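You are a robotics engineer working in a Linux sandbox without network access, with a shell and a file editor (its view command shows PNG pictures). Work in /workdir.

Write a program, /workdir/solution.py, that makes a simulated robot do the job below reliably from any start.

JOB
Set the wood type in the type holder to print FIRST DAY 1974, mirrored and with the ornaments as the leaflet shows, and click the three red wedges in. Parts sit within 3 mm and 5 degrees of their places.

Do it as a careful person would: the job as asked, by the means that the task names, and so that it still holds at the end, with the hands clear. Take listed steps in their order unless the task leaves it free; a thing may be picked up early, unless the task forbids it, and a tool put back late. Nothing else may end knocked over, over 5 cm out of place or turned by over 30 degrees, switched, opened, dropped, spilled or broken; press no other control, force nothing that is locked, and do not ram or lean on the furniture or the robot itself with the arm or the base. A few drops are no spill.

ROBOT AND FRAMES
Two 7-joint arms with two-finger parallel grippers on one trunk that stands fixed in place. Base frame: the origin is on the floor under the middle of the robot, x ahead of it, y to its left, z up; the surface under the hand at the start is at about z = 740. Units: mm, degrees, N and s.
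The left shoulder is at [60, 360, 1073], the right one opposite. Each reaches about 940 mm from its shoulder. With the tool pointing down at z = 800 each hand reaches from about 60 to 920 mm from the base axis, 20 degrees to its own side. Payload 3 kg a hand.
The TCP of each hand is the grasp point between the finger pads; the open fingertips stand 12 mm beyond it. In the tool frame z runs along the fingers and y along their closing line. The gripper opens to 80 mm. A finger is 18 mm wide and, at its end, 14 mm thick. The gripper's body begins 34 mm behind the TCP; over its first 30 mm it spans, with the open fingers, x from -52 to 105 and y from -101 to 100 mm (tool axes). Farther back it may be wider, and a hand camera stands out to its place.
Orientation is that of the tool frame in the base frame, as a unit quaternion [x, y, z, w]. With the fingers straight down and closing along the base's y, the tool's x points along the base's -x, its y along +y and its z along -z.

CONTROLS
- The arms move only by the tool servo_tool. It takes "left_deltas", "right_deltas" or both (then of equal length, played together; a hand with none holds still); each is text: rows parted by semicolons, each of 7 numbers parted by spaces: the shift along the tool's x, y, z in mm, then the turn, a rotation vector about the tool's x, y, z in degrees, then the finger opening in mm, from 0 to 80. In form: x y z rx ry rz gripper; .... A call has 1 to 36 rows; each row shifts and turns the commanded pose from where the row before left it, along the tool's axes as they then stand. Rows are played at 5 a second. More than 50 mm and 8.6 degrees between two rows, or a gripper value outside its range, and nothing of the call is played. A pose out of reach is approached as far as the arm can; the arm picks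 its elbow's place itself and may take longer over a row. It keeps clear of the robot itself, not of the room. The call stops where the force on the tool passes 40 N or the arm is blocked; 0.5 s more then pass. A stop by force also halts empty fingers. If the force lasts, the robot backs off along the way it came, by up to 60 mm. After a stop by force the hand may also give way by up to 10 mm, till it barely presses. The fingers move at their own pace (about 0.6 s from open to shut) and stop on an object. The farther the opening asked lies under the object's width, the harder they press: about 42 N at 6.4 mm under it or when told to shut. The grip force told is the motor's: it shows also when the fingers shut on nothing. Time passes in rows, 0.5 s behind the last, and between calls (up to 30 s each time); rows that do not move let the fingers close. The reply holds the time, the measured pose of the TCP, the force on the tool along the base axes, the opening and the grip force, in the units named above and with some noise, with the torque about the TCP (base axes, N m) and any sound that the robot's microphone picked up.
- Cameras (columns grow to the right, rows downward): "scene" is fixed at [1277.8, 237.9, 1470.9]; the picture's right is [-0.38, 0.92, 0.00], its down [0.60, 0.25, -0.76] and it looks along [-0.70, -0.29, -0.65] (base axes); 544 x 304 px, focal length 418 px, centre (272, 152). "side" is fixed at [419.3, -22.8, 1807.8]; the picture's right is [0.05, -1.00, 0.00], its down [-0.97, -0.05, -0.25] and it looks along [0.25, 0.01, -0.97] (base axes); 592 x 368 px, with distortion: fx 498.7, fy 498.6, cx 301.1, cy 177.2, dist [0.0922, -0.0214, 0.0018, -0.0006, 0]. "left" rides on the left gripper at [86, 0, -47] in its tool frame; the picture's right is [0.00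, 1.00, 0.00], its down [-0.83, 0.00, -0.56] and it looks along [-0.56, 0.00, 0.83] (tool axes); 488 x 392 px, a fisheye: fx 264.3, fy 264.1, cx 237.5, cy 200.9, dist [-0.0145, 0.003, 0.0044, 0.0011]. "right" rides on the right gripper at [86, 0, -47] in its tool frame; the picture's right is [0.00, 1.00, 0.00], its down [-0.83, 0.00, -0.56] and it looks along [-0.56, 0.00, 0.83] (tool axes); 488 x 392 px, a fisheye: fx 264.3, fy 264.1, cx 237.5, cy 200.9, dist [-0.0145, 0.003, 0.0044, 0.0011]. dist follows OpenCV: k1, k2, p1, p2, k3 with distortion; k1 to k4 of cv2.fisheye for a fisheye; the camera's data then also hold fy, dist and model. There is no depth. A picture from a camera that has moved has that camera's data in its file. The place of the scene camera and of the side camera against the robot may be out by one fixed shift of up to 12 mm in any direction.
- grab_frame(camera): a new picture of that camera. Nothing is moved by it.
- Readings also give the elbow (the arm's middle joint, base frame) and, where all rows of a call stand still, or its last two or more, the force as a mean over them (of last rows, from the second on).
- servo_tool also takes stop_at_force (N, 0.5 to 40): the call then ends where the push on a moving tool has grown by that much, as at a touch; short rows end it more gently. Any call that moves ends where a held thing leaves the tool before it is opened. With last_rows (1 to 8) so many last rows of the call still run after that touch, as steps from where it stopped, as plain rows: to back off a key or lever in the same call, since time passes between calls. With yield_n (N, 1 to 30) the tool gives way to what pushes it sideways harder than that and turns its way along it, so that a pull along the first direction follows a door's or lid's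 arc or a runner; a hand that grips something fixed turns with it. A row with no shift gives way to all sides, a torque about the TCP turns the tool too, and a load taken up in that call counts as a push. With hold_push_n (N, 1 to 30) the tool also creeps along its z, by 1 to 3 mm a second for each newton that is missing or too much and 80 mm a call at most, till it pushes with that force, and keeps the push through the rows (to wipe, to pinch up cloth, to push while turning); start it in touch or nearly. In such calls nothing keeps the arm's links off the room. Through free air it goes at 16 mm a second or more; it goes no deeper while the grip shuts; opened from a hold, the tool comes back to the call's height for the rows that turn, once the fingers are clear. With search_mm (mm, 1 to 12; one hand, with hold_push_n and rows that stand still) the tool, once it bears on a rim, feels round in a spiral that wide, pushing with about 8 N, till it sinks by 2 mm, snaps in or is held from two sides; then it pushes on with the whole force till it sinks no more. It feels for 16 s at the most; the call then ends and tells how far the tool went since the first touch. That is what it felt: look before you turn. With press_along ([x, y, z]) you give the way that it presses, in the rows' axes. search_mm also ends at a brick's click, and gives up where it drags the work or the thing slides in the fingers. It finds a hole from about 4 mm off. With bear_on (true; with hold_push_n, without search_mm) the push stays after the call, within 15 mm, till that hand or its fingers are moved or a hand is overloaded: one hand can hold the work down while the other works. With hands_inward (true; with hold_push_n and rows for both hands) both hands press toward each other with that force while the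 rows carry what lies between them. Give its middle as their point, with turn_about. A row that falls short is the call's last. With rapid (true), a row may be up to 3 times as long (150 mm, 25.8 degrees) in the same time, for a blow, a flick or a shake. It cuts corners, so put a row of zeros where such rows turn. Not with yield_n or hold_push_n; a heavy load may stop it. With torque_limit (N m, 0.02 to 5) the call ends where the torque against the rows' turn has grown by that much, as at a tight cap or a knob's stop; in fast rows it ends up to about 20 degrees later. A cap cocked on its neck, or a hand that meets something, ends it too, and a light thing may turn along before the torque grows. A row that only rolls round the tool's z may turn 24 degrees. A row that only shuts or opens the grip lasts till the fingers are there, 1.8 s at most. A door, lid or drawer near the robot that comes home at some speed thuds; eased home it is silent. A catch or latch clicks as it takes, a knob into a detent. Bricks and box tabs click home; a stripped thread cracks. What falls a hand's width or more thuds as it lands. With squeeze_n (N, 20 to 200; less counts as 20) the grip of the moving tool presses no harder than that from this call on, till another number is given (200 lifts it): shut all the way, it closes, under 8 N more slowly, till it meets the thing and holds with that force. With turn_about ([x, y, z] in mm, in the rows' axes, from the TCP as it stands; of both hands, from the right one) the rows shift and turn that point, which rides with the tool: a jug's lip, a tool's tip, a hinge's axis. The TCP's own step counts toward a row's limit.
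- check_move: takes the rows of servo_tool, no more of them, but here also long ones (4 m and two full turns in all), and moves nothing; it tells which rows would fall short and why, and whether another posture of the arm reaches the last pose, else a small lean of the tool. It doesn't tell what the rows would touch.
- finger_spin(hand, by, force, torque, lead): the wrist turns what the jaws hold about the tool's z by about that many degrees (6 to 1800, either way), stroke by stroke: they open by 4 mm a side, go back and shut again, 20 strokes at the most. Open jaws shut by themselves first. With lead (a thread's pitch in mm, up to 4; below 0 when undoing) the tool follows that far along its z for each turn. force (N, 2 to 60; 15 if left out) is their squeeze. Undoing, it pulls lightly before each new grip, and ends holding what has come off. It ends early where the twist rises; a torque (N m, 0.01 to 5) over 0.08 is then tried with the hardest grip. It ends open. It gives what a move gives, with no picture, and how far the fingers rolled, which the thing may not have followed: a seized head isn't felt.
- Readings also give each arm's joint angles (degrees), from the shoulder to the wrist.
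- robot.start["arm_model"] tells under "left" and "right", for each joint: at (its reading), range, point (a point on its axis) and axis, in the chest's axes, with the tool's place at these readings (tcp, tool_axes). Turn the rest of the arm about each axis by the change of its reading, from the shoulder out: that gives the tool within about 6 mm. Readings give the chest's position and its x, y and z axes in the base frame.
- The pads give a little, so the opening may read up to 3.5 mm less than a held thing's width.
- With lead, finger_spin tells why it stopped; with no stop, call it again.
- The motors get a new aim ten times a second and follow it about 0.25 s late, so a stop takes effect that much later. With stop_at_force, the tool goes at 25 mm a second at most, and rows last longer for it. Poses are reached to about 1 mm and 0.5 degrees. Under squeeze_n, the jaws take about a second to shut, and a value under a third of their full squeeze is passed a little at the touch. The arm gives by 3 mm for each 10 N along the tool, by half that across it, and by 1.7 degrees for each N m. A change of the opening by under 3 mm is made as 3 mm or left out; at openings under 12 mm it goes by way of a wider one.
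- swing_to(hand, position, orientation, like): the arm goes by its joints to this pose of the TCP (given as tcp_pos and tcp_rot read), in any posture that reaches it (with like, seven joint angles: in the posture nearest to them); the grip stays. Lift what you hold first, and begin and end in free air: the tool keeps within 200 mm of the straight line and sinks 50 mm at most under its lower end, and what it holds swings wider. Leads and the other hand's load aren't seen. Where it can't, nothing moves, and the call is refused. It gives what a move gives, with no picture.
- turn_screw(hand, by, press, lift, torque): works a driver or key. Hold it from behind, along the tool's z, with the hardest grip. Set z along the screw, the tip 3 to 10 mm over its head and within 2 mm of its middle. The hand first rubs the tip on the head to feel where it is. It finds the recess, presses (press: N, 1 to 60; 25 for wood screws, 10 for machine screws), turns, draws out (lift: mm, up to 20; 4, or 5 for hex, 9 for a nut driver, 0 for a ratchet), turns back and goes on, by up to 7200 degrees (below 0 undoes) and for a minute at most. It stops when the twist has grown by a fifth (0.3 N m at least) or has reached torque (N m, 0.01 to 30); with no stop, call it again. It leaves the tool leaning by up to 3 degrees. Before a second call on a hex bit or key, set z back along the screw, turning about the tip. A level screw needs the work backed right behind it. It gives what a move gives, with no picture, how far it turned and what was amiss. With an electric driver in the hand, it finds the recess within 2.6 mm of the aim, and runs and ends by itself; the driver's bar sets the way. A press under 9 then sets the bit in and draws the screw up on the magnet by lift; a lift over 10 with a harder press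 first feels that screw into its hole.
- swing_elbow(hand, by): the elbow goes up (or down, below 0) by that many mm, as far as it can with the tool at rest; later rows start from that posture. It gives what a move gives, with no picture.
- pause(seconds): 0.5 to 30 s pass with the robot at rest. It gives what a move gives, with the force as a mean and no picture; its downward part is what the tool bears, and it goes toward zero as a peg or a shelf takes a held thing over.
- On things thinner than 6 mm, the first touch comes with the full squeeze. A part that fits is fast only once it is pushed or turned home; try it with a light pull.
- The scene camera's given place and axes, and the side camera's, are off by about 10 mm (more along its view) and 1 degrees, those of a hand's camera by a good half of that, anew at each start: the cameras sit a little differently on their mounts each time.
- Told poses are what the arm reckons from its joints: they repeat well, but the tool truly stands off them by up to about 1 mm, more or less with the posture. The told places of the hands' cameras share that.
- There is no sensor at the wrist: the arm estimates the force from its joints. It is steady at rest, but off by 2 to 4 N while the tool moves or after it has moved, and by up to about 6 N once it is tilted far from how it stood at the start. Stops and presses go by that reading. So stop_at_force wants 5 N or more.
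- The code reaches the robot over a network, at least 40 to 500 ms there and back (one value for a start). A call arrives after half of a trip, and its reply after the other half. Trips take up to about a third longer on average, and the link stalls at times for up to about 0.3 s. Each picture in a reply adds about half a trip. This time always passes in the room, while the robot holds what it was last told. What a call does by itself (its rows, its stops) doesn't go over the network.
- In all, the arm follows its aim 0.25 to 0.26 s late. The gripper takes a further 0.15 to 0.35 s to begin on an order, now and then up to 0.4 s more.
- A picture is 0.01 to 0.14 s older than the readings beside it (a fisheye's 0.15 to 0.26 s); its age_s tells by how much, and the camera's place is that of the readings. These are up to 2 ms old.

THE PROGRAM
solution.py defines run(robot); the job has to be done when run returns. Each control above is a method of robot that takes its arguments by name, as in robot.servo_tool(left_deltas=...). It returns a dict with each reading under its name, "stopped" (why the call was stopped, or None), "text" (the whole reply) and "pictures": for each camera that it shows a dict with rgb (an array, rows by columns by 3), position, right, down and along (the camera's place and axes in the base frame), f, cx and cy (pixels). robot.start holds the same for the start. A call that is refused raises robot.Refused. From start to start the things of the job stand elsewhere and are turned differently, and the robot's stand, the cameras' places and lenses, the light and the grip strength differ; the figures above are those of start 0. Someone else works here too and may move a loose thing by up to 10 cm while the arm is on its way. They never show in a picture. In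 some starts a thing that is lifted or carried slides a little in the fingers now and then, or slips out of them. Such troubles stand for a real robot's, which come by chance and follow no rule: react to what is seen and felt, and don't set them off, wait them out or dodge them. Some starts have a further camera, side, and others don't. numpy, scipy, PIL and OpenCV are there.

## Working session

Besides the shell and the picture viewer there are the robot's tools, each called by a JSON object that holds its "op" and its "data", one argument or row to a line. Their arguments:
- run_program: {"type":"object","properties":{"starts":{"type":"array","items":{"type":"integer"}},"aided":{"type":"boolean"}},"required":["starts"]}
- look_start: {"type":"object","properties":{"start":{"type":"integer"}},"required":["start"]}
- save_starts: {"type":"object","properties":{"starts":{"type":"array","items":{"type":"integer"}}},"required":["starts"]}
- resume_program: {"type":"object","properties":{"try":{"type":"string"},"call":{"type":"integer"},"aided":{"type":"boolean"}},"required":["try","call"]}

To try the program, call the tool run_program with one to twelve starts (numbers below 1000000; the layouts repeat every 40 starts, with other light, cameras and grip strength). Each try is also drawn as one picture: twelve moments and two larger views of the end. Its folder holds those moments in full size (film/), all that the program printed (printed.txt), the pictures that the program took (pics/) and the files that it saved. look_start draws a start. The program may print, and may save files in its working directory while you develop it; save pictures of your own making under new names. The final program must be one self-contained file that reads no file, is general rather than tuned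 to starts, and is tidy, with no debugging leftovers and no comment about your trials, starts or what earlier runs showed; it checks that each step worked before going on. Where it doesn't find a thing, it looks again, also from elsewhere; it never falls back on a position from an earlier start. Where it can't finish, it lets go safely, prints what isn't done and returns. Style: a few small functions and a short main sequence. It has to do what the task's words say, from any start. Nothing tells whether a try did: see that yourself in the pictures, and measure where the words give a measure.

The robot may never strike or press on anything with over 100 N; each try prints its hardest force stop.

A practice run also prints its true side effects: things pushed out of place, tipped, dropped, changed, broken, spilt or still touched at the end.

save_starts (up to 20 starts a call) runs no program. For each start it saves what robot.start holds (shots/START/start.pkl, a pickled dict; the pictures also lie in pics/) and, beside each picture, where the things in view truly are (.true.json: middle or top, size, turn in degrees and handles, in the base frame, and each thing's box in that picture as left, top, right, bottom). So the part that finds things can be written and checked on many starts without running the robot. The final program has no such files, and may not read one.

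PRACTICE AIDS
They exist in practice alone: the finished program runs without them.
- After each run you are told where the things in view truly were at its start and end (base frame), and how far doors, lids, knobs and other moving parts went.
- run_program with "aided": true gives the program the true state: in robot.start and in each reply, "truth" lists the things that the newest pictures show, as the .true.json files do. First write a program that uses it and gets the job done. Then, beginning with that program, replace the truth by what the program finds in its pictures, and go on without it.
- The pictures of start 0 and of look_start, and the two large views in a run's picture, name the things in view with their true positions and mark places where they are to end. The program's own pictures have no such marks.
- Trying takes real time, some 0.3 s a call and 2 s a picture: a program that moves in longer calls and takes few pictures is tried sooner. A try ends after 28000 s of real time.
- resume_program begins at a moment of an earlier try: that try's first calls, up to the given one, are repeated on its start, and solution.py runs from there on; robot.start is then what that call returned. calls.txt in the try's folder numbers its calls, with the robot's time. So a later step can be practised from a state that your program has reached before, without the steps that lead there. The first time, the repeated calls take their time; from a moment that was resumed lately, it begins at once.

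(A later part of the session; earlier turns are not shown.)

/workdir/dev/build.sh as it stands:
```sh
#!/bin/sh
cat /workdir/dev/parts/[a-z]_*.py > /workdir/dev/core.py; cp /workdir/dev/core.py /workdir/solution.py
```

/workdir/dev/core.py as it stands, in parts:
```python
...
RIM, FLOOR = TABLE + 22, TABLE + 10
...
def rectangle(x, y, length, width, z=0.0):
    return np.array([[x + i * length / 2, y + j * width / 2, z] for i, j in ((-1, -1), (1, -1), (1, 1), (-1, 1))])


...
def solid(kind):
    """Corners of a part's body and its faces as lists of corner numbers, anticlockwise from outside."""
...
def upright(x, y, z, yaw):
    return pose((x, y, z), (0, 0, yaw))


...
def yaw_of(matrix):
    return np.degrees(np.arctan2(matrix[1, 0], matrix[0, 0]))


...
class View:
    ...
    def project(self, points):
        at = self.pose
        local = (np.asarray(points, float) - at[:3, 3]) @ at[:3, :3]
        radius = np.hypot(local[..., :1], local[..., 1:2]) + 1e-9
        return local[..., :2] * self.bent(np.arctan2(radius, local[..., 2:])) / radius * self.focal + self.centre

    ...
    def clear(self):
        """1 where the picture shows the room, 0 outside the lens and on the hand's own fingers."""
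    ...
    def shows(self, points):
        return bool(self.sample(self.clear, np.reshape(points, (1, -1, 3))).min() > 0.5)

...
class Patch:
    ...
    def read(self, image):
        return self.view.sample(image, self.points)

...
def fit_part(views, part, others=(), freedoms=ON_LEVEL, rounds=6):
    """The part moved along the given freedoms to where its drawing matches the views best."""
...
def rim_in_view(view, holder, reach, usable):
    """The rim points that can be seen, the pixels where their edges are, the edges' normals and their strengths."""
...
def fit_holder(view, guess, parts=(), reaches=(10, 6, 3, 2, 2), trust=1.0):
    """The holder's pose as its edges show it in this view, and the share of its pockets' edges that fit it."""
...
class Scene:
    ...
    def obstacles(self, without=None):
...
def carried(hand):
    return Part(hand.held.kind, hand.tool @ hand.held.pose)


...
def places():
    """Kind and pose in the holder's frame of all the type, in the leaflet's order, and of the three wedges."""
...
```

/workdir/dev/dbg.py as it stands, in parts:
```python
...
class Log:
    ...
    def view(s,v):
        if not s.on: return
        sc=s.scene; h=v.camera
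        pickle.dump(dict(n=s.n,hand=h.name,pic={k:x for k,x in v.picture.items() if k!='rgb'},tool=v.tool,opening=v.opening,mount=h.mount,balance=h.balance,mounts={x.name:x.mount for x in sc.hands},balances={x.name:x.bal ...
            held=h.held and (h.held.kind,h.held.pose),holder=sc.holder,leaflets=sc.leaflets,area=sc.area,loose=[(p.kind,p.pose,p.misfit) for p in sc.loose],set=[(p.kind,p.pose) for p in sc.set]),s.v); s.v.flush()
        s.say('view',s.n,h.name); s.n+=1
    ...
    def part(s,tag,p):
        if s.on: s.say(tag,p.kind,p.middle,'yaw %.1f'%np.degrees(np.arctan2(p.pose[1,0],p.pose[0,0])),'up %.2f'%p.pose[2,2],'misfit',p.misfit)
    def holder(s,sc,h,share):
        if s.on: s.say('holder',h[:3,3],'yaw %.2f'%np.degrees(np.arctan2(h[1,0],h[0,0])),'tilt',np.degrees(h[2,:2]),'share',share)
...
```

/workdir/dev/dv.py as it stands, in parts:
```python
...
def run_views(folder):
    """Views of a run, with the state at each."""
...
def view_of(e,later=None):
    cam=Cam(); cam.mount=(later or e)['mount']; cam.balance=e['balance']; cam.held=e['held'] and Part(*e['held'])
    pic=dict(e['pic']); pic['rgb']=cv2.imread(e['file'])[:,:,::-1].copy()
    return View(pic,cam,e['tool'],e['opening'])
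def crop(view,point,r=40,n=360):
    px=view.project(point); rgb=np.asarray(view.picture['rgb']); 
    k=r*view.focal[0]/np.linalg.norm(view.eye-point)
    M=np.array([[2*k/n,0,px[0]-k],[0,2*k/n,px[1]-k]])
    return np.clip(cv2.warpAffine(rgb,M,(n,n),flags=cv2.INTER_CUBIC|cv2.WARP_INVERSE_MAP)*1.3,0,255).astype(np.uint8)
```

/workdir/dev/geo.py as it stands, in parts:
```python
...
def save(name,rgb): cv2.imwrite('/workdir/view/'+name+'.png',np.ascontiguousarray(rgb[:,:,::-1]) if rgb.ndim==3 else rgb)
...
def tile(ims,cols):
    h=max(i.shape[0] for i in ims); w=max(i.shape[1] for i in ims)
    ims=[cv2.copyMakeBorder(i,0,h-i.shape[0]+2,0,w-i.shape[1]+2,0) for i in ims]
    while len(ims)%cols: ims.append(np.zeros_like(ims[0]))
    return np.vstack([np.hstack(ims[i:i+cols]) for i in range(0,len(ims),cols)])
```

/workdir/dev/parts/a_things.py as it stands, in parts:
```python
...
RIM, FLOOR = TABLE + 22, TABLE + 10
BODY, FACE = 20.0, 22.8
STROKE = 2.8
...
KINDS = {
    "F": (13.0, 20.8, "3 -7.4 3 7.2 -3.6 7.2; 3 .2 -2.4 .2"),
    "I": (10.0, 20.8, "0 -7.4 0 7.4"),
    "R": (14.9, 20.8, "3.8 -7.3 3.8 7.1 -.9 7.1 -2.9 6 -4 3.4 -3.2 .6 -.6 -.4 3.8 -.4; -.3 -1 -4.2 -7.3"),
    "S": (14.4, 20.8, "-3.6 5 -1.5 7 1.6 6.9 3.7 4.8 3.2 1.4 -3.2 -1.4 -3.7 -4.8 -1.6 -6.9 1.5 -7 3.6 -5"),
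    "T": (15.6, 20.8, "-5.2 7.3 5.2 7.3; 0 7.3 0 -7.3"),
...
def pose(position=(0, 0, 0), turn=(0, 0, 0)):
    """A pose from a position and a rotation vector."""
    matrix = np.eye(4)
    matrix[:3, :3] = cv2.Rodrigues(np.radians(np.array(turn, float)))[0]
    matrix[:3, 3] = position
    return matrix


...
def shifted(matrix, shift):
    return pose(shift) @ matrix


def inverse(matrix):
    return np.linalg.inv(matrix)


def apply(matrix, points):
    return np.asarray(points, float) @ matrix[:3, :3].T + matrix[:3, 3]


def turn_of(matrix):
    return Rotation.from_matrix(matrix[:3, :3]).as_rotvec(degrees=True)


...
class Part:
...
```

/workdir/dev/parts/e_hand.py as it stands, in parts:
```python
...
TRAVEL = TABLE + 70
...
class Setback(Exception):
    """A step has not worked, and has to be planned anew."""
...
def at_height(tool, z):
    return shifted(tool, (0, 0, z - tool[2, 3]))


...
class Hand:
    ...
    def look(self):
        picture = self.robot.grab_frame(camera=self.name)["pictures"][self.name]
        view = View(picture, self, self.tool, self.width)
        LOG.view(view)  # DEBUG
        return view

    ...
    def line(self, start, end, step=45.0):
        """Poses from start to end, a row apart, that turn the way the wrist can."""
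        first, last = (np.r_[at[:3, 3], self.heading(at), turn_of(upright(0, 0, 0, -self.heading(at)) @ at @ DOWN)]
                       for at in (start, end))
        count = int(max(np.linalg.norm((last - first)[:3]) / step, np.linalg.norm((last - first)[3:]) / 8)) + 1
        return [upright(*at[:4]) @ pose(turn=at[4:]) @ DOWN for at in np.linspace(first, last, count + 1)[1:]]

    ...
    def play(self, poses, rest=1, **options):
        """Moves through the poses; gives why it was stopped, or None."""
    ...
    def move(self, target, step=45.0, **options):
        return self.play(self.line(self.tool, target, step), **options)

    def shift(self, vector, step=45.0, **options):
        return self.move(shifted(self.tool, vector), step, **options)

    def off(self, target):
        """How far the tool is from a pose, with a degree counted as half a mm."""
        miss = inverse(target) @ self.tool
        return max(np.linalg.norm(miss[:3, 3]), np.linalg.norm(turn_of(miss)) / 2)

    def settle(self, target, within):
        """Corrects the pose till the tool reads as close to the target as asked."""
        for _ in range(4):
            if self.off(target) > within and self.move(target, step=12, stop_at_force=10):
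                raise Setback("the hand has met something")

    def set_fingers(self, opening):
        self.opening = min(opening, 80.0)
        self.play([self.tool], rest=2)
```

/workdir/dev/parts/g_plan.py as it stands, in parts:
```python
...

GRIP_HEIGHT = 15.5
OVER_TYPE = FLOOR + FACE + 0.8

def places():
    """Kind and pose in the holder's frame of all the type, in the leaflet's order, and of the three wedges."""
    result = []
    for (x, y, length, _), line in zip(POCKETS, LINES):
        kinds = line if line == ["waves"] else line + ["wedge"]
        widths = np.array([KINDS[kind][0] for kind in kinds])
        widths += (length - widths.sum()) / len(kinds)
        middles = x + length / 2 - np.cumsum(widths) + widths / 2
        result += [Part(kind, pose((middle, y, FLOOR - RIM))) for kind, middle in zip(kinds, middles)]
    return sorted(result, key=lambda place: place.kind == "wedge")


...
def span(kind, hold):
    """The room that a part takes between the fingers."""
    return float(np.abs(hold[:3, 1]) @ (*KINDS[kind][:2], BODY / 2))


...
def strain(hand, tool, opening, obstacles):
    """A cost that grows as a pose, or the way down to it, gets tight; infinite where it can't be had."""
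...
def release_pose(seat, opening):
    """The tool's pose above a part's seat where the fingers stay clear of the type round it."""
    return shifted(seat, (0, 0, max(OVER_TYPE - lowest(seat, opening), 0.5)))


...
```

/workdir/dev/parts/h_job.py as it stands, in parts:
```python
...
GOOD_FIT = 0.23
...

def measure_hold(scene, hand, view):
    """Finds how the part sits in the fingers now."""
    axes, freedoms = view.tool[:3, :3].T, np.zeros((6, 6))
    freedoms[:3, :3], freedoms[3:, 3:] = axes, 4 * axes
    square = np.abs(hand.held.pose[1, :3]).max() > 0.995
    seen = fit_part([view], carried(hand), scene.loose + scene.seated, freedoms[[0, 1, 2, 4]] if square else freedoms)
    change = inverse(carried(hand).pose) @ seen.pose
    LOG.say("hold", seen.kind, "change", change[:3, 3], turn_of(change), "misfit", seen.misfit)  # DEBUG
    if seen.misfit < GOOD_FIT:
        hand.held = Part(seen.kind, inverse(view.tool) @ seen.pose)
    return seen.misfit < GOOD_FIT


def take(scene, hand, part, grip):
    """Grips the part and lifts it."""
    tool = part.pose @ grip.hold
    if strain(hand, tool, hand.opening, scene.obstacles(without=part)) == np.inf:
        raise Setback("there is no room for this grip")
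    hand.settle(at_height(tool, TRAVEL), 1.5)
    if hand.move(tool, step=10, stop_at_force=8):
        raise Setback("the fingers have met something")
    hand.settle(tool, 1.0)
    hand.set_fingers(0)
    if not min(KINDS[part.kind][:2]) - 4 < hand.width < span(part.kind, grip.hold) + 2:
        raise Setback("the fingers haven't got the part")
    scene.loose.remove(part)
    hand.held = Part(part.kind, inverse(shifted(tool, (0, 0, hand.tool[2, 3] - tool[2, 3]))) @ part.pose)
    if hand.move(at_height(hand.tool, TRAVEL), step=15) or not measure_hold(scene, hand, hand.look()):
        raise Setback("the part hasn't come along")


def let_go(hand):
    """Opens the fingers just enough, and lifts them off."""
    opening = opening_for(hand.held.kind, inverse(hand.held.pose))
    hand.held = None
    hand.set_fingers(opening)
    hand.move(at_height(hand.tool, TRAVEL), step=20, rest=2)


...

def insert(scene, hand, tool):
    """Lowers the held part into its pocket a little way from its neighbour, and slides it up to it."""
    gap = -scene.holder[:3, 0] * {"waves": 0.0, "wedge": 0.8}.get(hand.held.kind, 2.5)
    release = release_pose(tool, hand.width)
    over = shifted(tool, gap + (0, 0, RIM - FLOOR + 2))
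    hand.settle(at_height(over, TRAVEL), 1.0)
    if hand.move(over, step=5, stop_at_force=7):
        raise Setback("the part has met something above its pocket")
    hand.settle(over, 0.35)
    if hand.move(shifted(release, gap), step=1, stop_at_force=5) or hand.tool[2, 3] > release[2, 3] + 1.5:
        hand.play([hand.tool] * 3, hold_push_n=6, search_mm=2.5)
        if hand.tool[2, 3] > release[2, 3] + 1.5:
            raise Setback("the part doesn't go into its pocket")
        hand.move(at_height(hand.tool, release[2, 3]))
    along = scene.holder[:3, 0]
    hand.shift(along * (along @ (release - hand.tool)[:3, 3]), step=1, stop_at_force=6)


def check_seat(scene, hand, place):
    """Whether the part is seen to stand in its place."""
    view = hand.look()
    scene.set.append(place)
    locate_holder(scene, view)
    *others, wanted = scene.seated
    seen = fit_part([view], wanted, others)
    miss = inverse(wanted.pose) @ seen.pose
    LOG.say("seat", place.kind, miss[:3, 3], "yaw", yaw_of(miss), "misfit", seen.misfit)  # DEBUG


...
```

```bash
cd /workdir; cat runs/014_start12/debug.txt | cut -c6-190
```

```text
  move l [626.3 125.5 820. ] hd -92 err [ 0.   0.  -0.6] w 29.6 F [-0.4  0.7  1.1] t 169.60  
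cmd [0.  0.2 0. ] got [-0.  -0.   0.1] e [-0.  -0.2  0.1] rot [-0.  0.  0.] [ 22.3  32.4   0.2 113.1  -0.5  34.4 -68.9]
cmd [0.  0.4 0. ] got [-0.28  0.51  0.  ] e [-0.28  0.11  0.  ] rot [-0.  0.  0.] [ 22.3  32.4   0.2 113.   -0.5  34.5 -68.8]
cmd [0.  0.6 0. ] got [-0.08  0.6   0.2 ] e [-0.08  0.    0.2 ] rot [-0.  0.  0.] [ 22.3  32.4   0.2 113.   -0.5  34.5 -68.8]
cmd [0.  0.8 0. ] got [-0.08  0.6   0.3 ] e [-0.08 -0.2   0.3 ] rot [-0.  0.  0.] [ 22.3  32.4   0.2 113.   -0.5  34.5 -68.8]
cmd [0. 1. 0.] got [-0.08  0.6   0.3 ] e [-0.08 -0.4   0.3 ] rot [-0.  0.  0.] [ 22.3  32.4   0.2 113.   -0.5  34.5 -68.8]
cmd [0.  1.2 0. ] got [-0.08  0.6   0.3 ] e [-0.08 -0.6   0.3 ] rot [-0.  0.  0.] [ 22.3  32.4   0.2 113.   -0.5  34.5 -68.8]
cmd [0.  1.4 0. ] got [0.06 2.   0.01] e [0.06 0.6  0.01] rot [-0.  0.  0.] [ 22.3  32.6   0.2 112.7  -0.5  34.6 -68.9]
cmd [0.  1.6 0. ] got [ 0.06  2.   -0.09] e [ 0.06  0.4  -0.09] rot [-0.  0.  0.] [ 22.3  32.6   0.2 112.7  -0.5  34.6 -68.9]
cmd [0.  1.8 0. ] got [0.06 2.   0.01] e [0.06 0.2  0.01] rot [-0.  0.  0.] [ 22.3  32.6   0.2 112.7  -0.5  34.6 -68.9]
cmd [0. 2. 0.] got [0.06 2.   0.01] e [ 0.06 -0.    0.01] rot [-0.  0.  0.] [ 22.3  32.6   0.2 112.7  -0.5  34.6 -68.9]
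cmd [0.  2.2 0. ] got [0.06 2.   0.01] e [ 0.06 -0.2   0.01] rot [-0.  0.  0.] [ 22.3  32.6   0.2 112.7  -0.5  34.6 -68.9]
cmd [0.  2.4 0. ] got [0.06 2.   0.01] e [ 0.06 -0.4   0.01] rot [-0.  0.  0.] [ 22.3  32.6   0.2 112.7  -0.5  34.6 -68.9]
cmd [0.  2.2 0. ] got [0.06 2.   0.01] e [ 0.06 -0.2   0.01] rot [-0.  0.  0.] [ 22.3  32.6   0.2 112.7  -0.5  34.6 -68.9]
cmd [0. 2. 0.] got [0.06 2.   0.01] e [ 0.06 -0.    0.01] rot [-0.  0.  0.] [ 22.3  32.6   0.2 112.7  -0.5  34.6 -68.9]
cmd [0.  1.8 0. ] got [0.06 2.   0.01] e [0.06 0.2  0.01] rot [-0.  0.  0.] [ 22.3  32.6   0.2 112.7  -0.5  34.6 -68.9]
cmd [0.  1.6 0. ] got [0.06 2.   0.01] e [0.06 0.4  0.01] rot [-0.  0.  0.] [ 22.3  32.6   0.2 112.7  -0.5  34.6 -68.9]
cmd [0.  1.4 0. ] got [0.06 2.   0.01] e [0.06 0.6  0.01] rot [-0.  0.  0.] [ 22.3  32.6   0.2 112.7  -0.5  34.6 -68.9]
cmd [0.  1.2 0. ] got [0.06 2.   0.01] e [0.06 0.8  0.01] rot [-0.  0.  0.] [ 22.3  32.6   0.2 112.7  -0.5  34.6 -68.9]
cmd [0. 1. 0.] got [0.06 2.   0.01] e [0.06 1.   0.01] rot [-0.  0.  0.] [ 22.3  32.6   0.2 112.7  -0.5  34.6 -68.9]
cmd [0.  0.8 0. ] got [ 0.01  0.4  -0.1 ] e [ 0.01 -0.4  -0.1 ] rot [-0.  0.  0.] [ 22.3  32.4   0.2 113.   -0.6  34.5 -68.8]
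cmd [0.  0.6 0. ] got [0.01 0.4  0.  ] e [ 0.01 -0.2   0.  ] rot [-0.  0.  0.] [ 22.3  32.4   0.2 113.   -0.6  34.5 -68.8]
cmd [0.  0.4 0. ] got [0.01 0.4  0.  ] e [ 0.01 -0.    0.  ] rot [-0.  0.  0.] [ 22.3  32.4   0.2 113.   -0.6  34.5 -68.8]
cmd [0.  0.2 0. ] got [0.01 0.4  0.  ] e [0.01 0.2  0.  ] rot [-0.  0.  0.] [ 22.3  32.4   0.2 113.   -0.6  34.5 -68.8]
cmd [0. 0. 0.] got [0.01 0.4  0.  ] e [0.01 0.4  0.  ] rot [-0.  0.  0.] [ 22.3  32.4   0.2 113.   -0.6  34.5 -68.8]
cmd [0. 0. 1.] got [-0.18  0.6   1.1 ] e [-0.18  0.6   0.1 ] rot [-0.  0.  0.] [ 22.3  32.5   0.2 113.   -0.6  34.4 -68.8]
cmd [0. 0. 2.] got [-0.19  0.4   1.9 ] e [-0.19  0.4  -0.1 ] rot [-0.  0.  0.] [ 22.3  32.7   0.2 112.9  -0.6  34.3 -68.8]
cmd [0. 0. 3.] got [-0.09  0.39  2.8 ] e [-0.09  0.39 -0.2 ] rot [-0.  0.  0.] [ 22.3  32.8   0.2 112.9  -0.6  34.2 -68.8]
cmd [0. 0. 4.] got [-0.2   0.29  4.  ] e [-0.2   0.29  0.  ] rot [-0.  0.  0.] [ 22.3  32.9   0.2 112.9  -0.6  34.1 -68.8]
cmd [0. 0. 5.] got [-0.3   0.19  5.  ] e [-0.3   0.19  0.  ] rot [-0.  0.  0.] [ 22.3  33.    0.2 112.9  -0.6  34.  -68.8]
cmd [0. 0. 6.] got [-0.09  0.48  5.9 ] e [-0.09  0.48 -0.1 ] rot [-0.  0.  0.] [ 22.3  33.2   0.2 112.8  -0.6  33.9 -68.8]
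cmd [0. 0. 7.] got [-0.1   0.37  7.  ] e [-0.1   0.37  0.  ] rot [-0.  0.  0.] [ 22.3  33.3   0.2 112.8  -0.6  33.8 -68.8]
cmd [0. 0. 8.] got [-0.3   0.38  7.9 ] e [-0.3   0.38 -0.1 ] rot [-0.  0.  0.] [ 22.3  33.4   0.2 112.8  -0.6  33.7 -68.8]
cmd [0. 0. 9.] got [-0.09  0.57  8.8 ] e [-0.09  0.57 -0.2 ] rot [-0.  0.  0.] [ 22.3  33.5   0.2 112.8  -0.6  33.6 -68.8]
cmd [ 0.  0. 10.] got [-0.2   0.56  9.8 ] e [-0.2   0.56 -0.2 ] rot [-0.  0.  0.] [ 22.3  33.6   0.2 112.7  -0.6  33.5 -68.8]
cmd [ 0.  0. 11.] got [-0.4   0.47 11.1 ] e [-0.4   0.47  0.1 ] rot [-0.  0.  0.] [ 22.3  33.8   0.2 112.7  -0.6  33.4 -68.8]
cmd [ 0.  0. 12.] got [-0.31  0.36 11.9 ] e [-0.31  0.36 -0.1 ] rot [-0.  0.  0.] [ 22.3  33.9   0.3 112.7  -0.6  33.3 -68.8]
cmd [0. 0. 6.] got [-0.3   0.38  6.4 ] e [-0.3   0.38  0.4 ] rot [-0.  0.  0.] [ 22.2  33.2   0.3 112.8  -0.7  33.8 -68.7]
cmd [0. 0. 0.] got [-0.29  0.31 -0.4 ] e [-0.29  0.31 -0.4 ] rot [-0.  0.  0.] [ 22.2  32.4   0.3 113.   -0.7  34.5 -68.7]
cmd [ 0.  0. -6.] got [-0.48  0.24 -6.2 ] e [-0.48  0.24 -0.2 ] rot [-0.  0.  0.] [ 22.2  31.6   0.4 113.1  -0.7  35.1 -68.7]
cmd [  0.   0. -12.] got [ -0.48   0.27 -12.5 ] e [-0.48  0.27 -0.5 ] rot [-0.  0.  0.] [ 22.1  30.9   0.4 113.3  -0.7  35.7 -68.7]
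cmd [ 0.  0. -6.] got [-0.48  0.24 -6.  ] e [-0.48  0.24  0.  ] rot [-0.  0.  0.] [ 22.1  31.7   0.5 113.1  -0.8  35.1 -68.7]
cmd [0. 0. 0.] got [-0.49  0.22 -0.1 ] e [-0.49  0.22 -0.1 ] rot [-0.  0.  0.] [ 22.1  32.4   0.5 113.   -0.8  34.4 -68.6]
cmd [0. 0. 6.] got [-0.5   0.29  6.1 ] e [-0.5   0.29  0.1 ] rot [-0.  0.  0.] [ 22.   33.2   0.5 112.9  -0.9  33.8 -68.6]
cmd [ 0.  0. 12.] got [-0.51  0.07 11.7 ] e [-0.51  0.07 -0.3 ] rot [0.08 0.08 0.  ] [ 22.   33.8   0.5 112.8  -0.9  33.3 -68.5]
```

```bash
cd /workdir/dev; python - <<'E'
import re
def sub(f,a,b):
    s=open('parts/'+f).read(); assert a in s,(f,a); open('parts/'+f,'w').write(s.replace(a,b))
sub('a_things.py','BODY, FACE = 20.0, 22.8','BODY, FACE = 20.4, 23.0')
sub('e_hand.py','''    def settle(self, target, within):
        """Corrects the pose till the tool reads as close to the target as asked."""
        for _ in range(4):
            if self.off(target) > within and self.move(target, step=12, stop_at_force=10):
                raise Setback("the hand has met something")
''','''    def settle(self, target, across=0.4, along=0.7):
        """Comes to the target again and again from one side, which cancels the joints' sticking."""
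        for _ in range(6):
            miss = np.abs(apply(inverse(target), self.tool[:3, 3]))
            if miss[1] < across and max(miss[0], miss[2]) < along:
                return
            aside = shifted(target, (3, 3, 3))
            self.play([*self.line(self.tool, aside), aside, target], rest=2)

    def lower(self, z, step, force):
        """Goes straight down to this height; tells whether it got there without touching anything."""
        return not self.move(at_height(self.tool, z), step, stop_at_force=force)
''')
sub('g_plan.py','''GRIP_HEIGHT = 15.5
OVER_TYPE = FLOOR + FACE + 0.8''','''GRIP_HEIGHT = 15.5
OVER_TYPE = FLOOR + BODY + 1.0''')
sub('g_plan.py','''        widths += (length - widths.sum()) / len(kinds)
''','''        widths += (length - widths.sum()) / len(kinds)
''')
s=open('parts/h_job.py').read()
a=s.index('def measure_hold'); b=s.index('def let_go')
s=s[:a]+'''def measure_hold(scene, hand, view):
    """Finds how the part sits in the fingers now."""
    axes, freedoms = view.tool[:3, :3].T, np.zeros((6, 6))
    freedoms[:3, :3], freedoms[3:, 3:] = axes, 4 * axes
    square = np.abs(hand.held.pose[1, :3]).max() > 0.995
    for chosen in ([0, 1, 2, 4] if square else [0, 1, 2, 3, 4, 5], [0, 1]):
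        seen = fit_part([view], carried(hand), scene.loose + scene.seated, freedoms[chosen])
        change = inverse(view.tool) @ seen.pose @ inverse(hand.held.pose) @ pose(hand.held.middle)
        LOG.say("hold", seen.kind, chosen, "change", change[:3, 3] - hand.held.middle, turn_of(change), "misfit", seen.misfit)  # DEBUG
    if seen.misfit < GOOD_FIT:
        hand.held = Part(seen.kind, inverse(view.tool) @ seen.pose)
    return seen.misfit < GOOD_FIT


def take(scene, hand, part, grip):
    """Grips the part and lifts it."""
    tool = part.pose @ grip.hold
    if strain(hand, tool, hand.opening, scene.obstacles(without=part)) == np.inf:
        raise Setback("there is no room for this grip")
    hand.settle(at_height(tool, tool[2, 3] + 14), 0.8, 1.0)
    if not hand.lower(tool[2, 3], 5, 8):
        raise Setback("the fingers have met something")
    hand.set_fingers(0)
    if not min(KINDS[part.kind][:2]) - 4 < hand.width < span(part.kind, grip.hold) + 2:
        raise Setback("the fingers haven't got the part")
    scene.loose.remove(part)
    hand.held = Part(part.kind, inverse(shifted(tool, (0, 0, hand.tool[2, 3] - tool[2, 3]))) @ part.pose)
    if hand.move(at_height(hand.tool, TRAVEL), step=15) or not measure_hold(scene, hand, hand.look()):
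        raise Setback("the part hasn't come along")


'''+s[b:]
a=s.index('def insert'); b=s.index('def check_seat')
s=s[:a]+'''def insert(scene, hand, tool):
    """Lowers the held part into its pocket a little way from its neighbour, and slides it up to it."""
    along, across = scene.holder[:3, :2].T
    start, end = {"waves": (0.0, 0.0), "wedge": (1.2, 1.2)}.get(hand.held.kind, (3.8, 1.4))
    depth = tool[2, 3] + 0.8
    finger = [np.abs(apply(inverse(tool), part.corners)[:, :2]) for part in scene.seated]
    if any(abs(apply(inverse(tool), part.middle)[0]) < 14 + KINDS[part.kind][0] / 2 and 20 < abs(apply(inverse(tool), part.middle)[1]) < 45 for part in scene.seated):
        depth = release_pose(tool, hand.width)[2, 3]
    hand.settle(shifted(tool, (0, 0, FACE + 3) - start * along), 0.25)
    if not hand.lower(depth, 2, 5):
        LOG.say("RIM", hand.tool[2, 3] - tool[2, 3])  # DEBUG
        here = shifted(hand.tool, (0, 0, -1.5))
        hand.play([shifted(here, across * k) for k in (0, 0.8, 1.6, 0.8, 0, -0.8, -1.6, -0.8, 0)])
        if not hand.lower(depth, 2, 5):
            raise Setback("the part doesn't go into its pocket")
    if start != end:
        hand.shift(along * (along @ (tool - hand.tool)[:3, 3] - end), step=1)
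    hand.set_fingers(hand.width + 3.6)
    hand.held = None
    hand.move(at_height(hand.tool, TRAVEL), step=15, rest=2)


'''+s[b:]
s=s.replace('''            insert(scene, hand, tool)
            let_go(hand)
''','''            insert(scene, hand, tool)
''')
open('parts/h_job.py','w').write(s)
E
sh build.sh
```

```text
(no output)
```

{"op": "run_program", "data": {
  "starts": [12]
}}

```text
start 12: the program ran to its end; ended at 206 s after 105 calls; force stops 0; side effects: tf i is still touched; picture: runs/015_start12/film.png
truly, at the start (base frame, mm): type holder middle [659.0, 68.0, 751.0], turned 88.0 degrees; letter f type middle [610.0, -105.0, 752.0], turned -139.0 degrees; letter i type middle [775.0, 149.0, 752.0], turned 0.0 degrees; letter r type middle [488.0, 292.0, 752.0], turned 10.0 degrees; letter s type middle [778.0, -103.0, 752.0], turned -160.0 degrees; letter t type middle [497.0, 68.0, 752.0], turned 85.0 degrees; letter d type middle [628.0, -187.0, 752.0], turned -24.0 degrees; letter a type middle [750.0, -6.0, 752.0], turned 146.0 degrees; letter y type middle [756.0, 54.0, 752.0], turned -122.0 degrees; post horn type middle [765.0, -341.0, 752.0], turned -84.0 degrees; star type middle [689.0, 371.0, 752.0], turned -121.0 degrees; figure one type middle [723.0, -224.0, 752.0], turned -73.0 degrees; figure nine type middle [845.0, 295.0, 752.0], turned 60.0 degrees; figure seven type middle [669.0, 238.0, 752.0], turned 5.0 degrees; figure four type middle [423.0, 215.0, 752.0], turned 117.0 degrees; star type middle [569.0, 198.0, 752.0], turned 27.0 degrees
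truly, at the end (base frame, mm): type holder middle [659.0, 68.0, 751.0], turned 88.0 degrees; letter f type middle [627.0, 127.0, 762.0], turned 86.0 degrees; letter i type middle [349.0, 500.0, 964.0], turned 0.0 degrees; letter r type middle [488.0, 292.0, 752.0], turned 10.0 degrees; letter s type middle [778.0, -103.0, 752.0], turned -160.0 degrees; letter t type middle [497.0, 68.0, 752.0], turned 85.0 degrees; letter d type middle [628.0, -187.0, 752.0], turned -24.0 degrees; letter a type middle [750.0, -6.0, 752.0], turned 146.0 degrees; letter y type middle [756.0, 54.0, 752.0], turned -122.0 degrees; post horn type middle [765.0, -341.0, 752.0], turned -84.0 degrees; star type middle [689.0, 371.0, 752.0], turned -121.0 degrees; figure one type middle [723.0, -224.0, 752.0], turned -73.0 degrees; figure nine type middle [845.0, 295.0, 752.0], turned 60.0 degrees; figure seven type middle [669.0, 238.0, 752.0], turned 5.0 degrees; figure four type middle [423.0, 215.0, 752.0], turned 117.0 degrees; star type middle [569.0, 198.0, 752.0], turned 27.0 degrees
Not done: the part doesn't go into its pocket
```

```bash
cd /workdir; sed -n '/approach/,$p' runs/015_start12/debug.txt | cut -c1-190
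```

```text
 129 approach F left Grip(heading=180, pitch=0, roll=0.0, height=15.5)
 130   move l [ 608.81 -104.55  810.  ] hd 40 err [ 0.39 -0.25  0.3 ] w 30.2 F [ 0.4 -0.5  0.1] t 123.40  
 131 view 30 left
 133 close star [ 608.36 -112.91  750.2 ] yaw 87.4 up 1.00 misfit 0.38
 133 SETBACK the F isn't as it was seen before
 135   move l [ 609.2 -104.8  810.3] hd 40 err [-0.1  0.   0. ] w 40.0 F [ 0.4 -0.4  0.2] t 128.00  
 136   move l [ 609.1 -104.8  810. ] hd 40 err [0.  0.  0.3] w 40.0 F [ 0.4 -0.4  0.2] t 129.10  
 136 approach E left Grip(heading=0, pitch=0, roll=0.0, height=15.5)
 138   move l [ 664.03 -108.89  810.  ] hd -88 err [-0.33 -0.01 -0.4 ] w 30.2 F [-1.1  0.7  1.6] t 133.80  
 139 view 31 left
 141 close E [ 665.5  -110.34  750.2 ] yaw -88.8 up 1.00 misfit 0.08
 143 new F [641.59 -45.92 750.2 ] yaw -124.0 up 1.00 misfit 0.12
 145 new E [711.61 -35.93 750.2 ] yaw -32.0 up 1.00 misfit 0.27
 147 approach F left Grip(heading=180, pitch=0, roll=0.0, height=15.5)
 150   move l [641.59 -45.92 810.  ] hd 56 err [-0.69 -0.18  0.5 ] w 30.2 F [-0.1  0.6  0.7] t 144.90  
 151 view 32 left
 153 close F [641.39 -45.27 750.2 ] yaw -125.6 up 1.00 misfit 0.12
 156 new F [601.07 -69.08 750.2 ] yaw 62.6 up 1.00 misfit 0.35
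 159   move l [641.39 -45.27 781.5 ] hd 54 err [ 0.61  0.37 -0.7 ] w 30.2 F [-1.1 -0.8  1.9] t 152.10  
 160   move l [642.  -44.9 767.5] hd 55 err [-0.2 -0.1  0.8] w 30.2 F [0.2 0.1 1.1] t 153.60 {'stop_at_force': 8} 
 162   move l [641.8 -45.  768.3] hd 55 err [-0.2  0.  -0.2] w 19.7 F [0.2 0.1 1. ] t 156.20  
 163   move l [641.6 -45.  810. ] hd 55 err [ 0.   0.5 -0.5] w 19.7 F [ 1.   0.6 -0.4] t 157.60  
 163 view 33 left
 164 hold F [0, 1, 2, 4] change [-0.7   0.32 -0.55] [-0.   -0.64 -0.  ] misfit 0.04
 164 hold F [0, 1] change [-1.39  0.31 -0.  ] [-0.  0.  0.] misfit 0.04
 164 aim 0.46 lift 5.30
 168   move l [626.96 129.2  810.  ] hd -92 err [-0.06 -0.3   1.1 ] w 19.7 F [-0.1 -0.9  0.5] t 163.40  
 170 view 34 left
 170 hold F [0, 1, 2, 4] change [ 0.47  0.07 -0.32] [-0.    2.98 -0.  ] misfit 0.03
 170 hold F [0, 1] change [-0.09  0.08 -0.  ] [-0.  0. -0.] misfit 0.06
 170 holder [658.57  67.79 762.6 ] yaw 87.92 tilt [0.09 0.05] share 0.84
 170 aim 0.46 lift 4.61
 172   move l [626.74 124.61 804.82] hd -92 err [ 0.06 -0.01 -0.02] w 19.7 F [-0.7 -0.3  0.5] t 165.90  
 174   move l [626.8  124.6  779.63] hd -92 err [-0.3   0.3  -0.23] w 19.7 F [-0.8  0.8  0.8] t 169.40 {'stop_at_force': 5} 
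 175   move l [626.58 127.01 779.4 ] hd -92 err [ 0.22 -0.41  0.4 ] w 19.7 F [-1.   0.7  0.8] t 170.90  
 177   move l [626.8 126.6 779.8] hd -92 err [0. 0. 0.] w 23.5 F [-1.1  0.7  0.8] t 172.20  
 178   move l [626.8 126.6 810. ] hd -92 err [-0.6 -0.1  0.4] w 23.5 F [-0.7 -0.8 -0.2] t 173.80  
 179 view 35 left
 179 holder [658.58  67.91 762.56] yaw 87.99 tilt [0.08 0.04] share 0.88
 179 seat F [-0.17  0.21  0.  ] yaw 0.53 misfit 0.07
 180 approach I left Grip(heading=0, pitch=0, roll=0.0, height=15.5)
 182   move l [774.64 149.59 810.  ] hd 1 err [ 0.46  0.41 -0.1 ] w 29.6 F [-1.3 -0.2  1.9] t 178.10  
 183 view 36 left
 185 close I [776.08 150.13 750.2 ] yaw -0.7 up 1.00 misfit 0.10
 187   move l [776.08 150.13 781.5 ] hd -1 err [-0.38  0.27  0.  ] w 29.6 F [-1.2 -0.3  0.7] t 182.60  
 188   move l [775.7 150.4 767.5] hd -0 err [ 0.2 -0.2 -0.3] w 29.6 F [-1.3 -0.9  0.9] t 184.00 {'stop_at_force': 8} 
 189   move l [775.9 150.2 767.2] hd -0 err [0.  0.  0.1] w 19.7 F [-1.3 -1.   0.9] t 186.20  
 190   move l [775.9 150.2 810. ] hd -0 err [-0.3  0.2  0.1] w 19.7 F [-1.  -1.2  1. ] t 187.70  
 191 view 37 left
 192 hold I [0, 1, 2, 4] change [ 0.26  0.35 -1.29] [ 0.   -3.28 -0.  ] misfit 0.05
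 192 hold I [0, 1] change [-1.38  0.4   0.  ] [-0. -0. -0.] misfit 0.06
 192 aim 0.46 lift 5.48
 195   move l [626.38 116.56 810.  ] hd -92 err [ 0.22 -0.46 -0.1 ] w 19.7 F [-0.8  1.3  0.2] t 191.80  
 196 view 38 left
 196 hold I [0, 1, 2, 4] change [ 1.16 -0.05 -0.79] [-0.   -0.12 -0.  ] misfit 0.02
 196 hold I [0, 1] change [ 0.2  -0.05  0.  ] [-0. -0. -0.] misfit 0.03
 196 holder [658.44  67.55 762.69] yaw 87.52 tilt [0.05 0.13] share 0.88
 196 aim 0.46 lift 5.35
 198   move l [626.54 112.48 804.1 ] hd -92 err [-0.24 -0.18 -0.4 ] w 19.7 F [-0.7  0.3  0.7] t 194.20  
 202   move l [626.3  112.3  778.91] hd -92 err [-0.2  -0.1   4.09] w 19.7 F [-1.3 -0.8  1.4] t 197.40 {'stop_at_force': 5} ["stopped in row 13 (left hand): the force on the tool changed by 
 202 RIM 4.89
 205   move l [626.1 112.2 781.5] hd -92 err [0.7 0.6 1.2] w 19.7 F [-1.4 -0.7  3.8] t 200.10  
 207   move l [626.8  112.8  778.91] hd -93 err [-0.1  -0.1   3.89] w 19.7 F [-2.  -0.8  1.2] t 201.40 {'stop_at_force': 5} ["stopped in row 3 (left hand): the force on the tool changed by a
 207 SETBACK the part doesn't go into its pocket
 210   move l [350. 500. 980.] hd 0 err [-0.7 -0.1 -0.3] w 19.7 F [-1.6 -1.2  2.5] t 205.10  
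 211   move r [ 350. -500.  980.] hd -0 err [ 0.3 -0.2  0.1] w 80.0 F [-0.7 -1.2 -0.2] t 206.40  
```

```bash
cd /workdir/dev; cat > t30.py <<'E'
from dv import *
L=run_views('/workdir/runs/015_start12')
ims=[]
def wire(v,segs,point,r=26,n=620):
    im=crop(v,point,r,n); px=v.project(point); k=r*v.focal[0]/np.linalg.norm(v.eye-point)
    for a,b,col in segs:
        p=(v.project(np.linspace(a,b,6))-(px-k))*n/(2*k)
        cv2.polylines(im,[np.int32(p*16)],False,col,1,cv2.LINE_AA,4)
    return im
for n in (33,34):
    e=L[n]; v=view_of(e); T=e['tool']; segs=[]
    for s in (1,-1):
        for x in (9,-9): segs.append((apply(T,(x,s*10.4,12)),apply(T,(x,s*24.4,12)),(0,255,255)))
        segs.append((apply(T,(9,s*10.4,12)),apply(T,(9,s*10.4,-5)),(0,255,255)))
        segs.append((apply(T,(9,s*23.85,12)),apply(T,(9,s*23.85,-5)),(0,255,255)))
    p=Part('F',T@L[34]['held'][1]); c,f=solid('F'); c=apply(p.pose,c)
    for face in f:
        for i in range(4): segs.append((c[face[i]],c[face[(i+1)%4]],(0,255,0)))
    ims.append(wire(v,segs,apply(T,(0,0,15))))
    print(L[34]['held'][1][:3,3], v.camera.mount[:3,3], apply(inverse(T),v.eye))
save('a',tile(ims,2))
E
python t30.py
```

```text
[-1.39  0.31 28.1 ] [ -1.17 -45.33 -82.08] [ 83.66  -1.29 -42.35]
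[-1.39  0.31 28.1 ] [ -1.17 -45.33 -82.08] [ 83.62  -0.99 -42.45]
```

View /workdir/view/a.png

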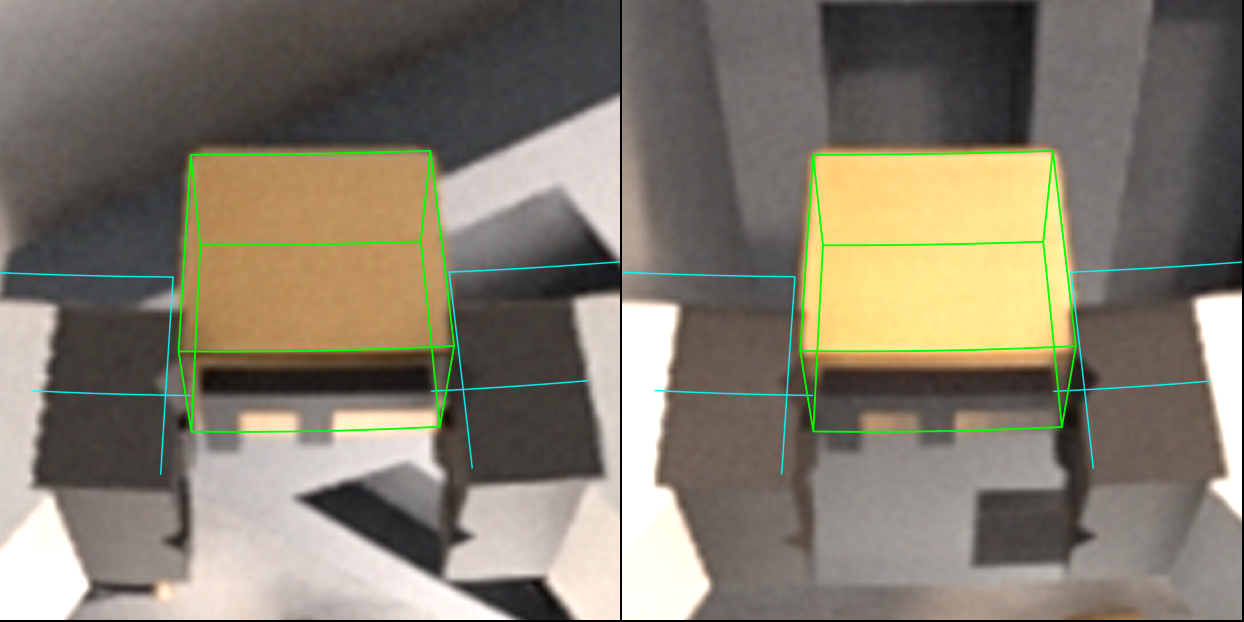

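```bash
cd /workdir/dev; cat > t31.py <<'E'
from dv import *
def gather(L,hand,H0,lo=0,hi=99):
    last=[e for e in L if e['hand']==hand][-1]; obs=[]
    for e in L[lo:hi]:
        if e['hand']!=hand or e['tool'][2,3]>950: continue
        v=view_of(e,dict(mount=last['mounts'][hand]))
        parts=[Part(k,H0@p) for k,p in e['set']]+([carried(v.camera)] if e['held'] else [])
        if e['n']==35: parts.append(Part('F',H0@places()[0].pose))
        if not v.shows(apply(H0,rectangle(30,0,60,60))): continue
        H,share=fit_holder(v,H0,parts,trust=.05)
        if share<.75: continue
        usable=v.clear.copy()
        for p in parts: cv2.fillConvexPoly(usable,cv2.convexHull(np.int32(v.project(p.corners))),0)
        pts,px,n,st,pk=rim_in_view(v,H,2,cv2.erode(usable,np.ones((7,7))))
        print(e['n'],e['tool'][:3,3],H[:3,3],'%.2f'%yaw_of(H),np.degrees(H[2,:2]),'%.2f'%share)
        obs.append((v,pts,px,n,st,pk))
    return obs
def solve(obs,H0,free):
    m0=obs[0][0].camera.mount.copy(); f0=obs[0][0].focal.copy(); N=len(obs)
    def res(x):
        out=[]; H=upright(H0[0,3]+x[6],H0[1,3]+x[7],RIM,yaw_of(H0)+x[8]); g=x[9:15]*free
        for i,(v,pts,px,n,st,pk) in enumerate(obs):
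            v.camera.mount=m0@pose(x[:3],x[3:6]); v.focal=f0*(1+g[0]/100); d=x[15+6*i:21+6*i]
            P=pts*np.where(pk[:,None],(1+g[1]/100,1+g[2]/100,1),1); P[:,2]=g[5]*0
            W=apply(H,P); c=v.tool[:3,3]; W=apply(pose(c+d[:3],d[3:])@pose(-c),W)
            out.append((((v.project(W)-px)*n).sum(1)-g[3]*pk-g[4]*~pk)*st/.25)
        return np.r_[np.concatenate(out),(x[15:].reshape(-1,6)/(.3,.3,.3,.05,.05,.05)).ravel(),x[9:15]/10]
    r=least_squares(res,np.zeros(15+6*N),loss='soft_l1',max_nfev=15); x=r.x
    v=obs[0][0]; v.camera.mount=m0@pose(x[:3],x[3:6])
    print('free',free,'cost %.0f'%r.cost,'eye',apply(inverse(v.tool),v.eye),'rot',x[3:6],'holder',x[6:9],'f,sx,sy,bias',x[9:14]*free[:5])
    for o in obs: o[0].camera.mount=m0; o[0].focal=f0
if __name__=='__main__':
    L=run_views('/workdir/runs/015_start12'); H0=L[34]['holder']; H0=upright(*H0[:2,3],RIM,yaw_of(H0))
    obs=gather(L,'left',H0)
    for free in ([0,0,0,1,1,0],[1,0,0,1,1,0],[0,1,1,1,1,0],[1,1,1,1,1,0]): solve(obs,H0,np.array(free))
E
time python t31.py
```

```text
6 [614.4 289.5 910. ] [658.1   66.75 760.41] 88.16 [ 0.28 -0.49] 1.00
8 [470.2 129.7 910. ] [659.46  67.6  761.3 ] 88.08 [ 0.07 -0.06] 1.00
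9 [614.9 129.2 911.1] [658.72  68.52 761.46] 87.96 [-0.15 -0.3 ] 1.00
25 [666.7  91.3 888.1] [658.73  68.86 761.76] 88.04 [0.07 0.65] 0.99
26 [698.  117.3 886.7] [658.53  68.33 761.56] 88.01 [0.29 0.47] 0.89
27 [611.2  30.8 887.6] [658.84  69.01 762.49] 87.82 [-0.34  0.08] 0.99
28 [619.3 118.  887.6] [658.56  68.45 761.74] 87.95 [-0.07 -0.18] 1.00
29 [648.5  44.7 886.5] [658.6   68.77 762.4 ] 88.04 [0.13 0.23] 1.00Traceback (most recent call last):
  File "/workdir/dev/t31.py", line 34, in <module>
    obs=gather(L,'left',H0)
  File "/workdir/dev/t31.py", line 7, in gather
    parts=[Part(k,H0@p) for k,p in e['set']]+([carried(v.camera)] if e['held'] else [])
                                               ~~~~~~~^^^^^^^^^^
  File "/workdir/dev/core.py", line 886, in carried
    return Part(hand.held.kind, hand.tool @ hand.held.pose)
                                ^^^^^^^^^
AttributeError: 'Cam' object has no attribute 'tool'

real	0m1.698s
user	0m1.801s
sys	0m0.076s
```

```bash
cd /workdir/dev; sed -i "s/cam.held=e\['held'\] and Part(\*e\['held'\])/cam.held=e['held'] and Part(*e['held']); cam.tool=e['tool']/" dv.py; time python t31.py
```

```text
6 [614.4 289.5 910. ] [658.1   66.75 760.41] 88.16 [ 0.28 -0.49] 1.00
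8 [470.2 129.7 910. ] [659.46  67.6  761.3 ] 88.08 [ 0.07 -0.06] 1.00
9 [614.9 129.2 911.1] [658.72  68.52 761.46] 87.96 [-0.15 -0.3 ] 1.00
25 [666.7  91.3 888.1] [658.73  68.86 761.76] 88.04 [0.07 0.65] 0.99
26 [698.  117.3 886.7] [658.53  68.33 761.56] 88.01 [0.29 0.47] 0.89
27 [611.2  30.8 887.6] [658.84  69.01 762.49] 87.82 [-0.34  0.08] 0.99
28 [619.3 118.  887.6] [658.56  68.45 761.74] 87.95 [-0.07 -0.18] 1.00
29 [648.5  44.7 886.5] [658.6   68.77 762.4 ] 88.04 [0.13 0.23] 1.00
34 [626.9 128.9 811.1] [658.57  67.8  762.61] 87.92 [0.1  0.06] 0.84
35 [626.2 126.5 810.4] [658.58  67.91 762.56] 87.99 [0.08 0.05] 0.88
38 [626.6 116.1 809.9] [658.45  67.57 762.7 ] 87.52 [0.05 0.15] 0.88
free [0 0 0 1 1 0] cost 1047 eye [ 83.54  -2.16 -42.28] rot [ 0.    0.26 -0.29] holder [-0.01 -0.38  0.4 ] f,sx,sy,bias [ 0.   -0.    0.   -0.11 -0.17]
free [1 0 0 1 1 0] cost 1046 eye [ 83.77  -2.15 -42.53] rot [-0.02  0.27 -0.28] holder [ 0.01 -0.36  0.4 ] f,sx,sy,bias [ 0.18  0.    0.   -0.1  -0.18]
free [0 1 1 1 1 0] cost 846 eye [ 84.82  -1.77 -43.88] rot [-0.11  0.3  -0.21] holder [ 0.54 -0.32  0.35] f,sx,sy,bias [ 0.    1.17  1.37 -0.09  0.63]
free [1 1 1 1 1 0] cost 843 eye [ 84.53  -1.79 -43.51] rot [-0.08  0.3  -0.23] holder [ 0.51 -0.35  0.36] f,sx,sy,bias [-0.26  1.21  1.4  -0.09  0.66]
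real	0m11.062s
user	0m16.652s
sys	0m0.088s
```

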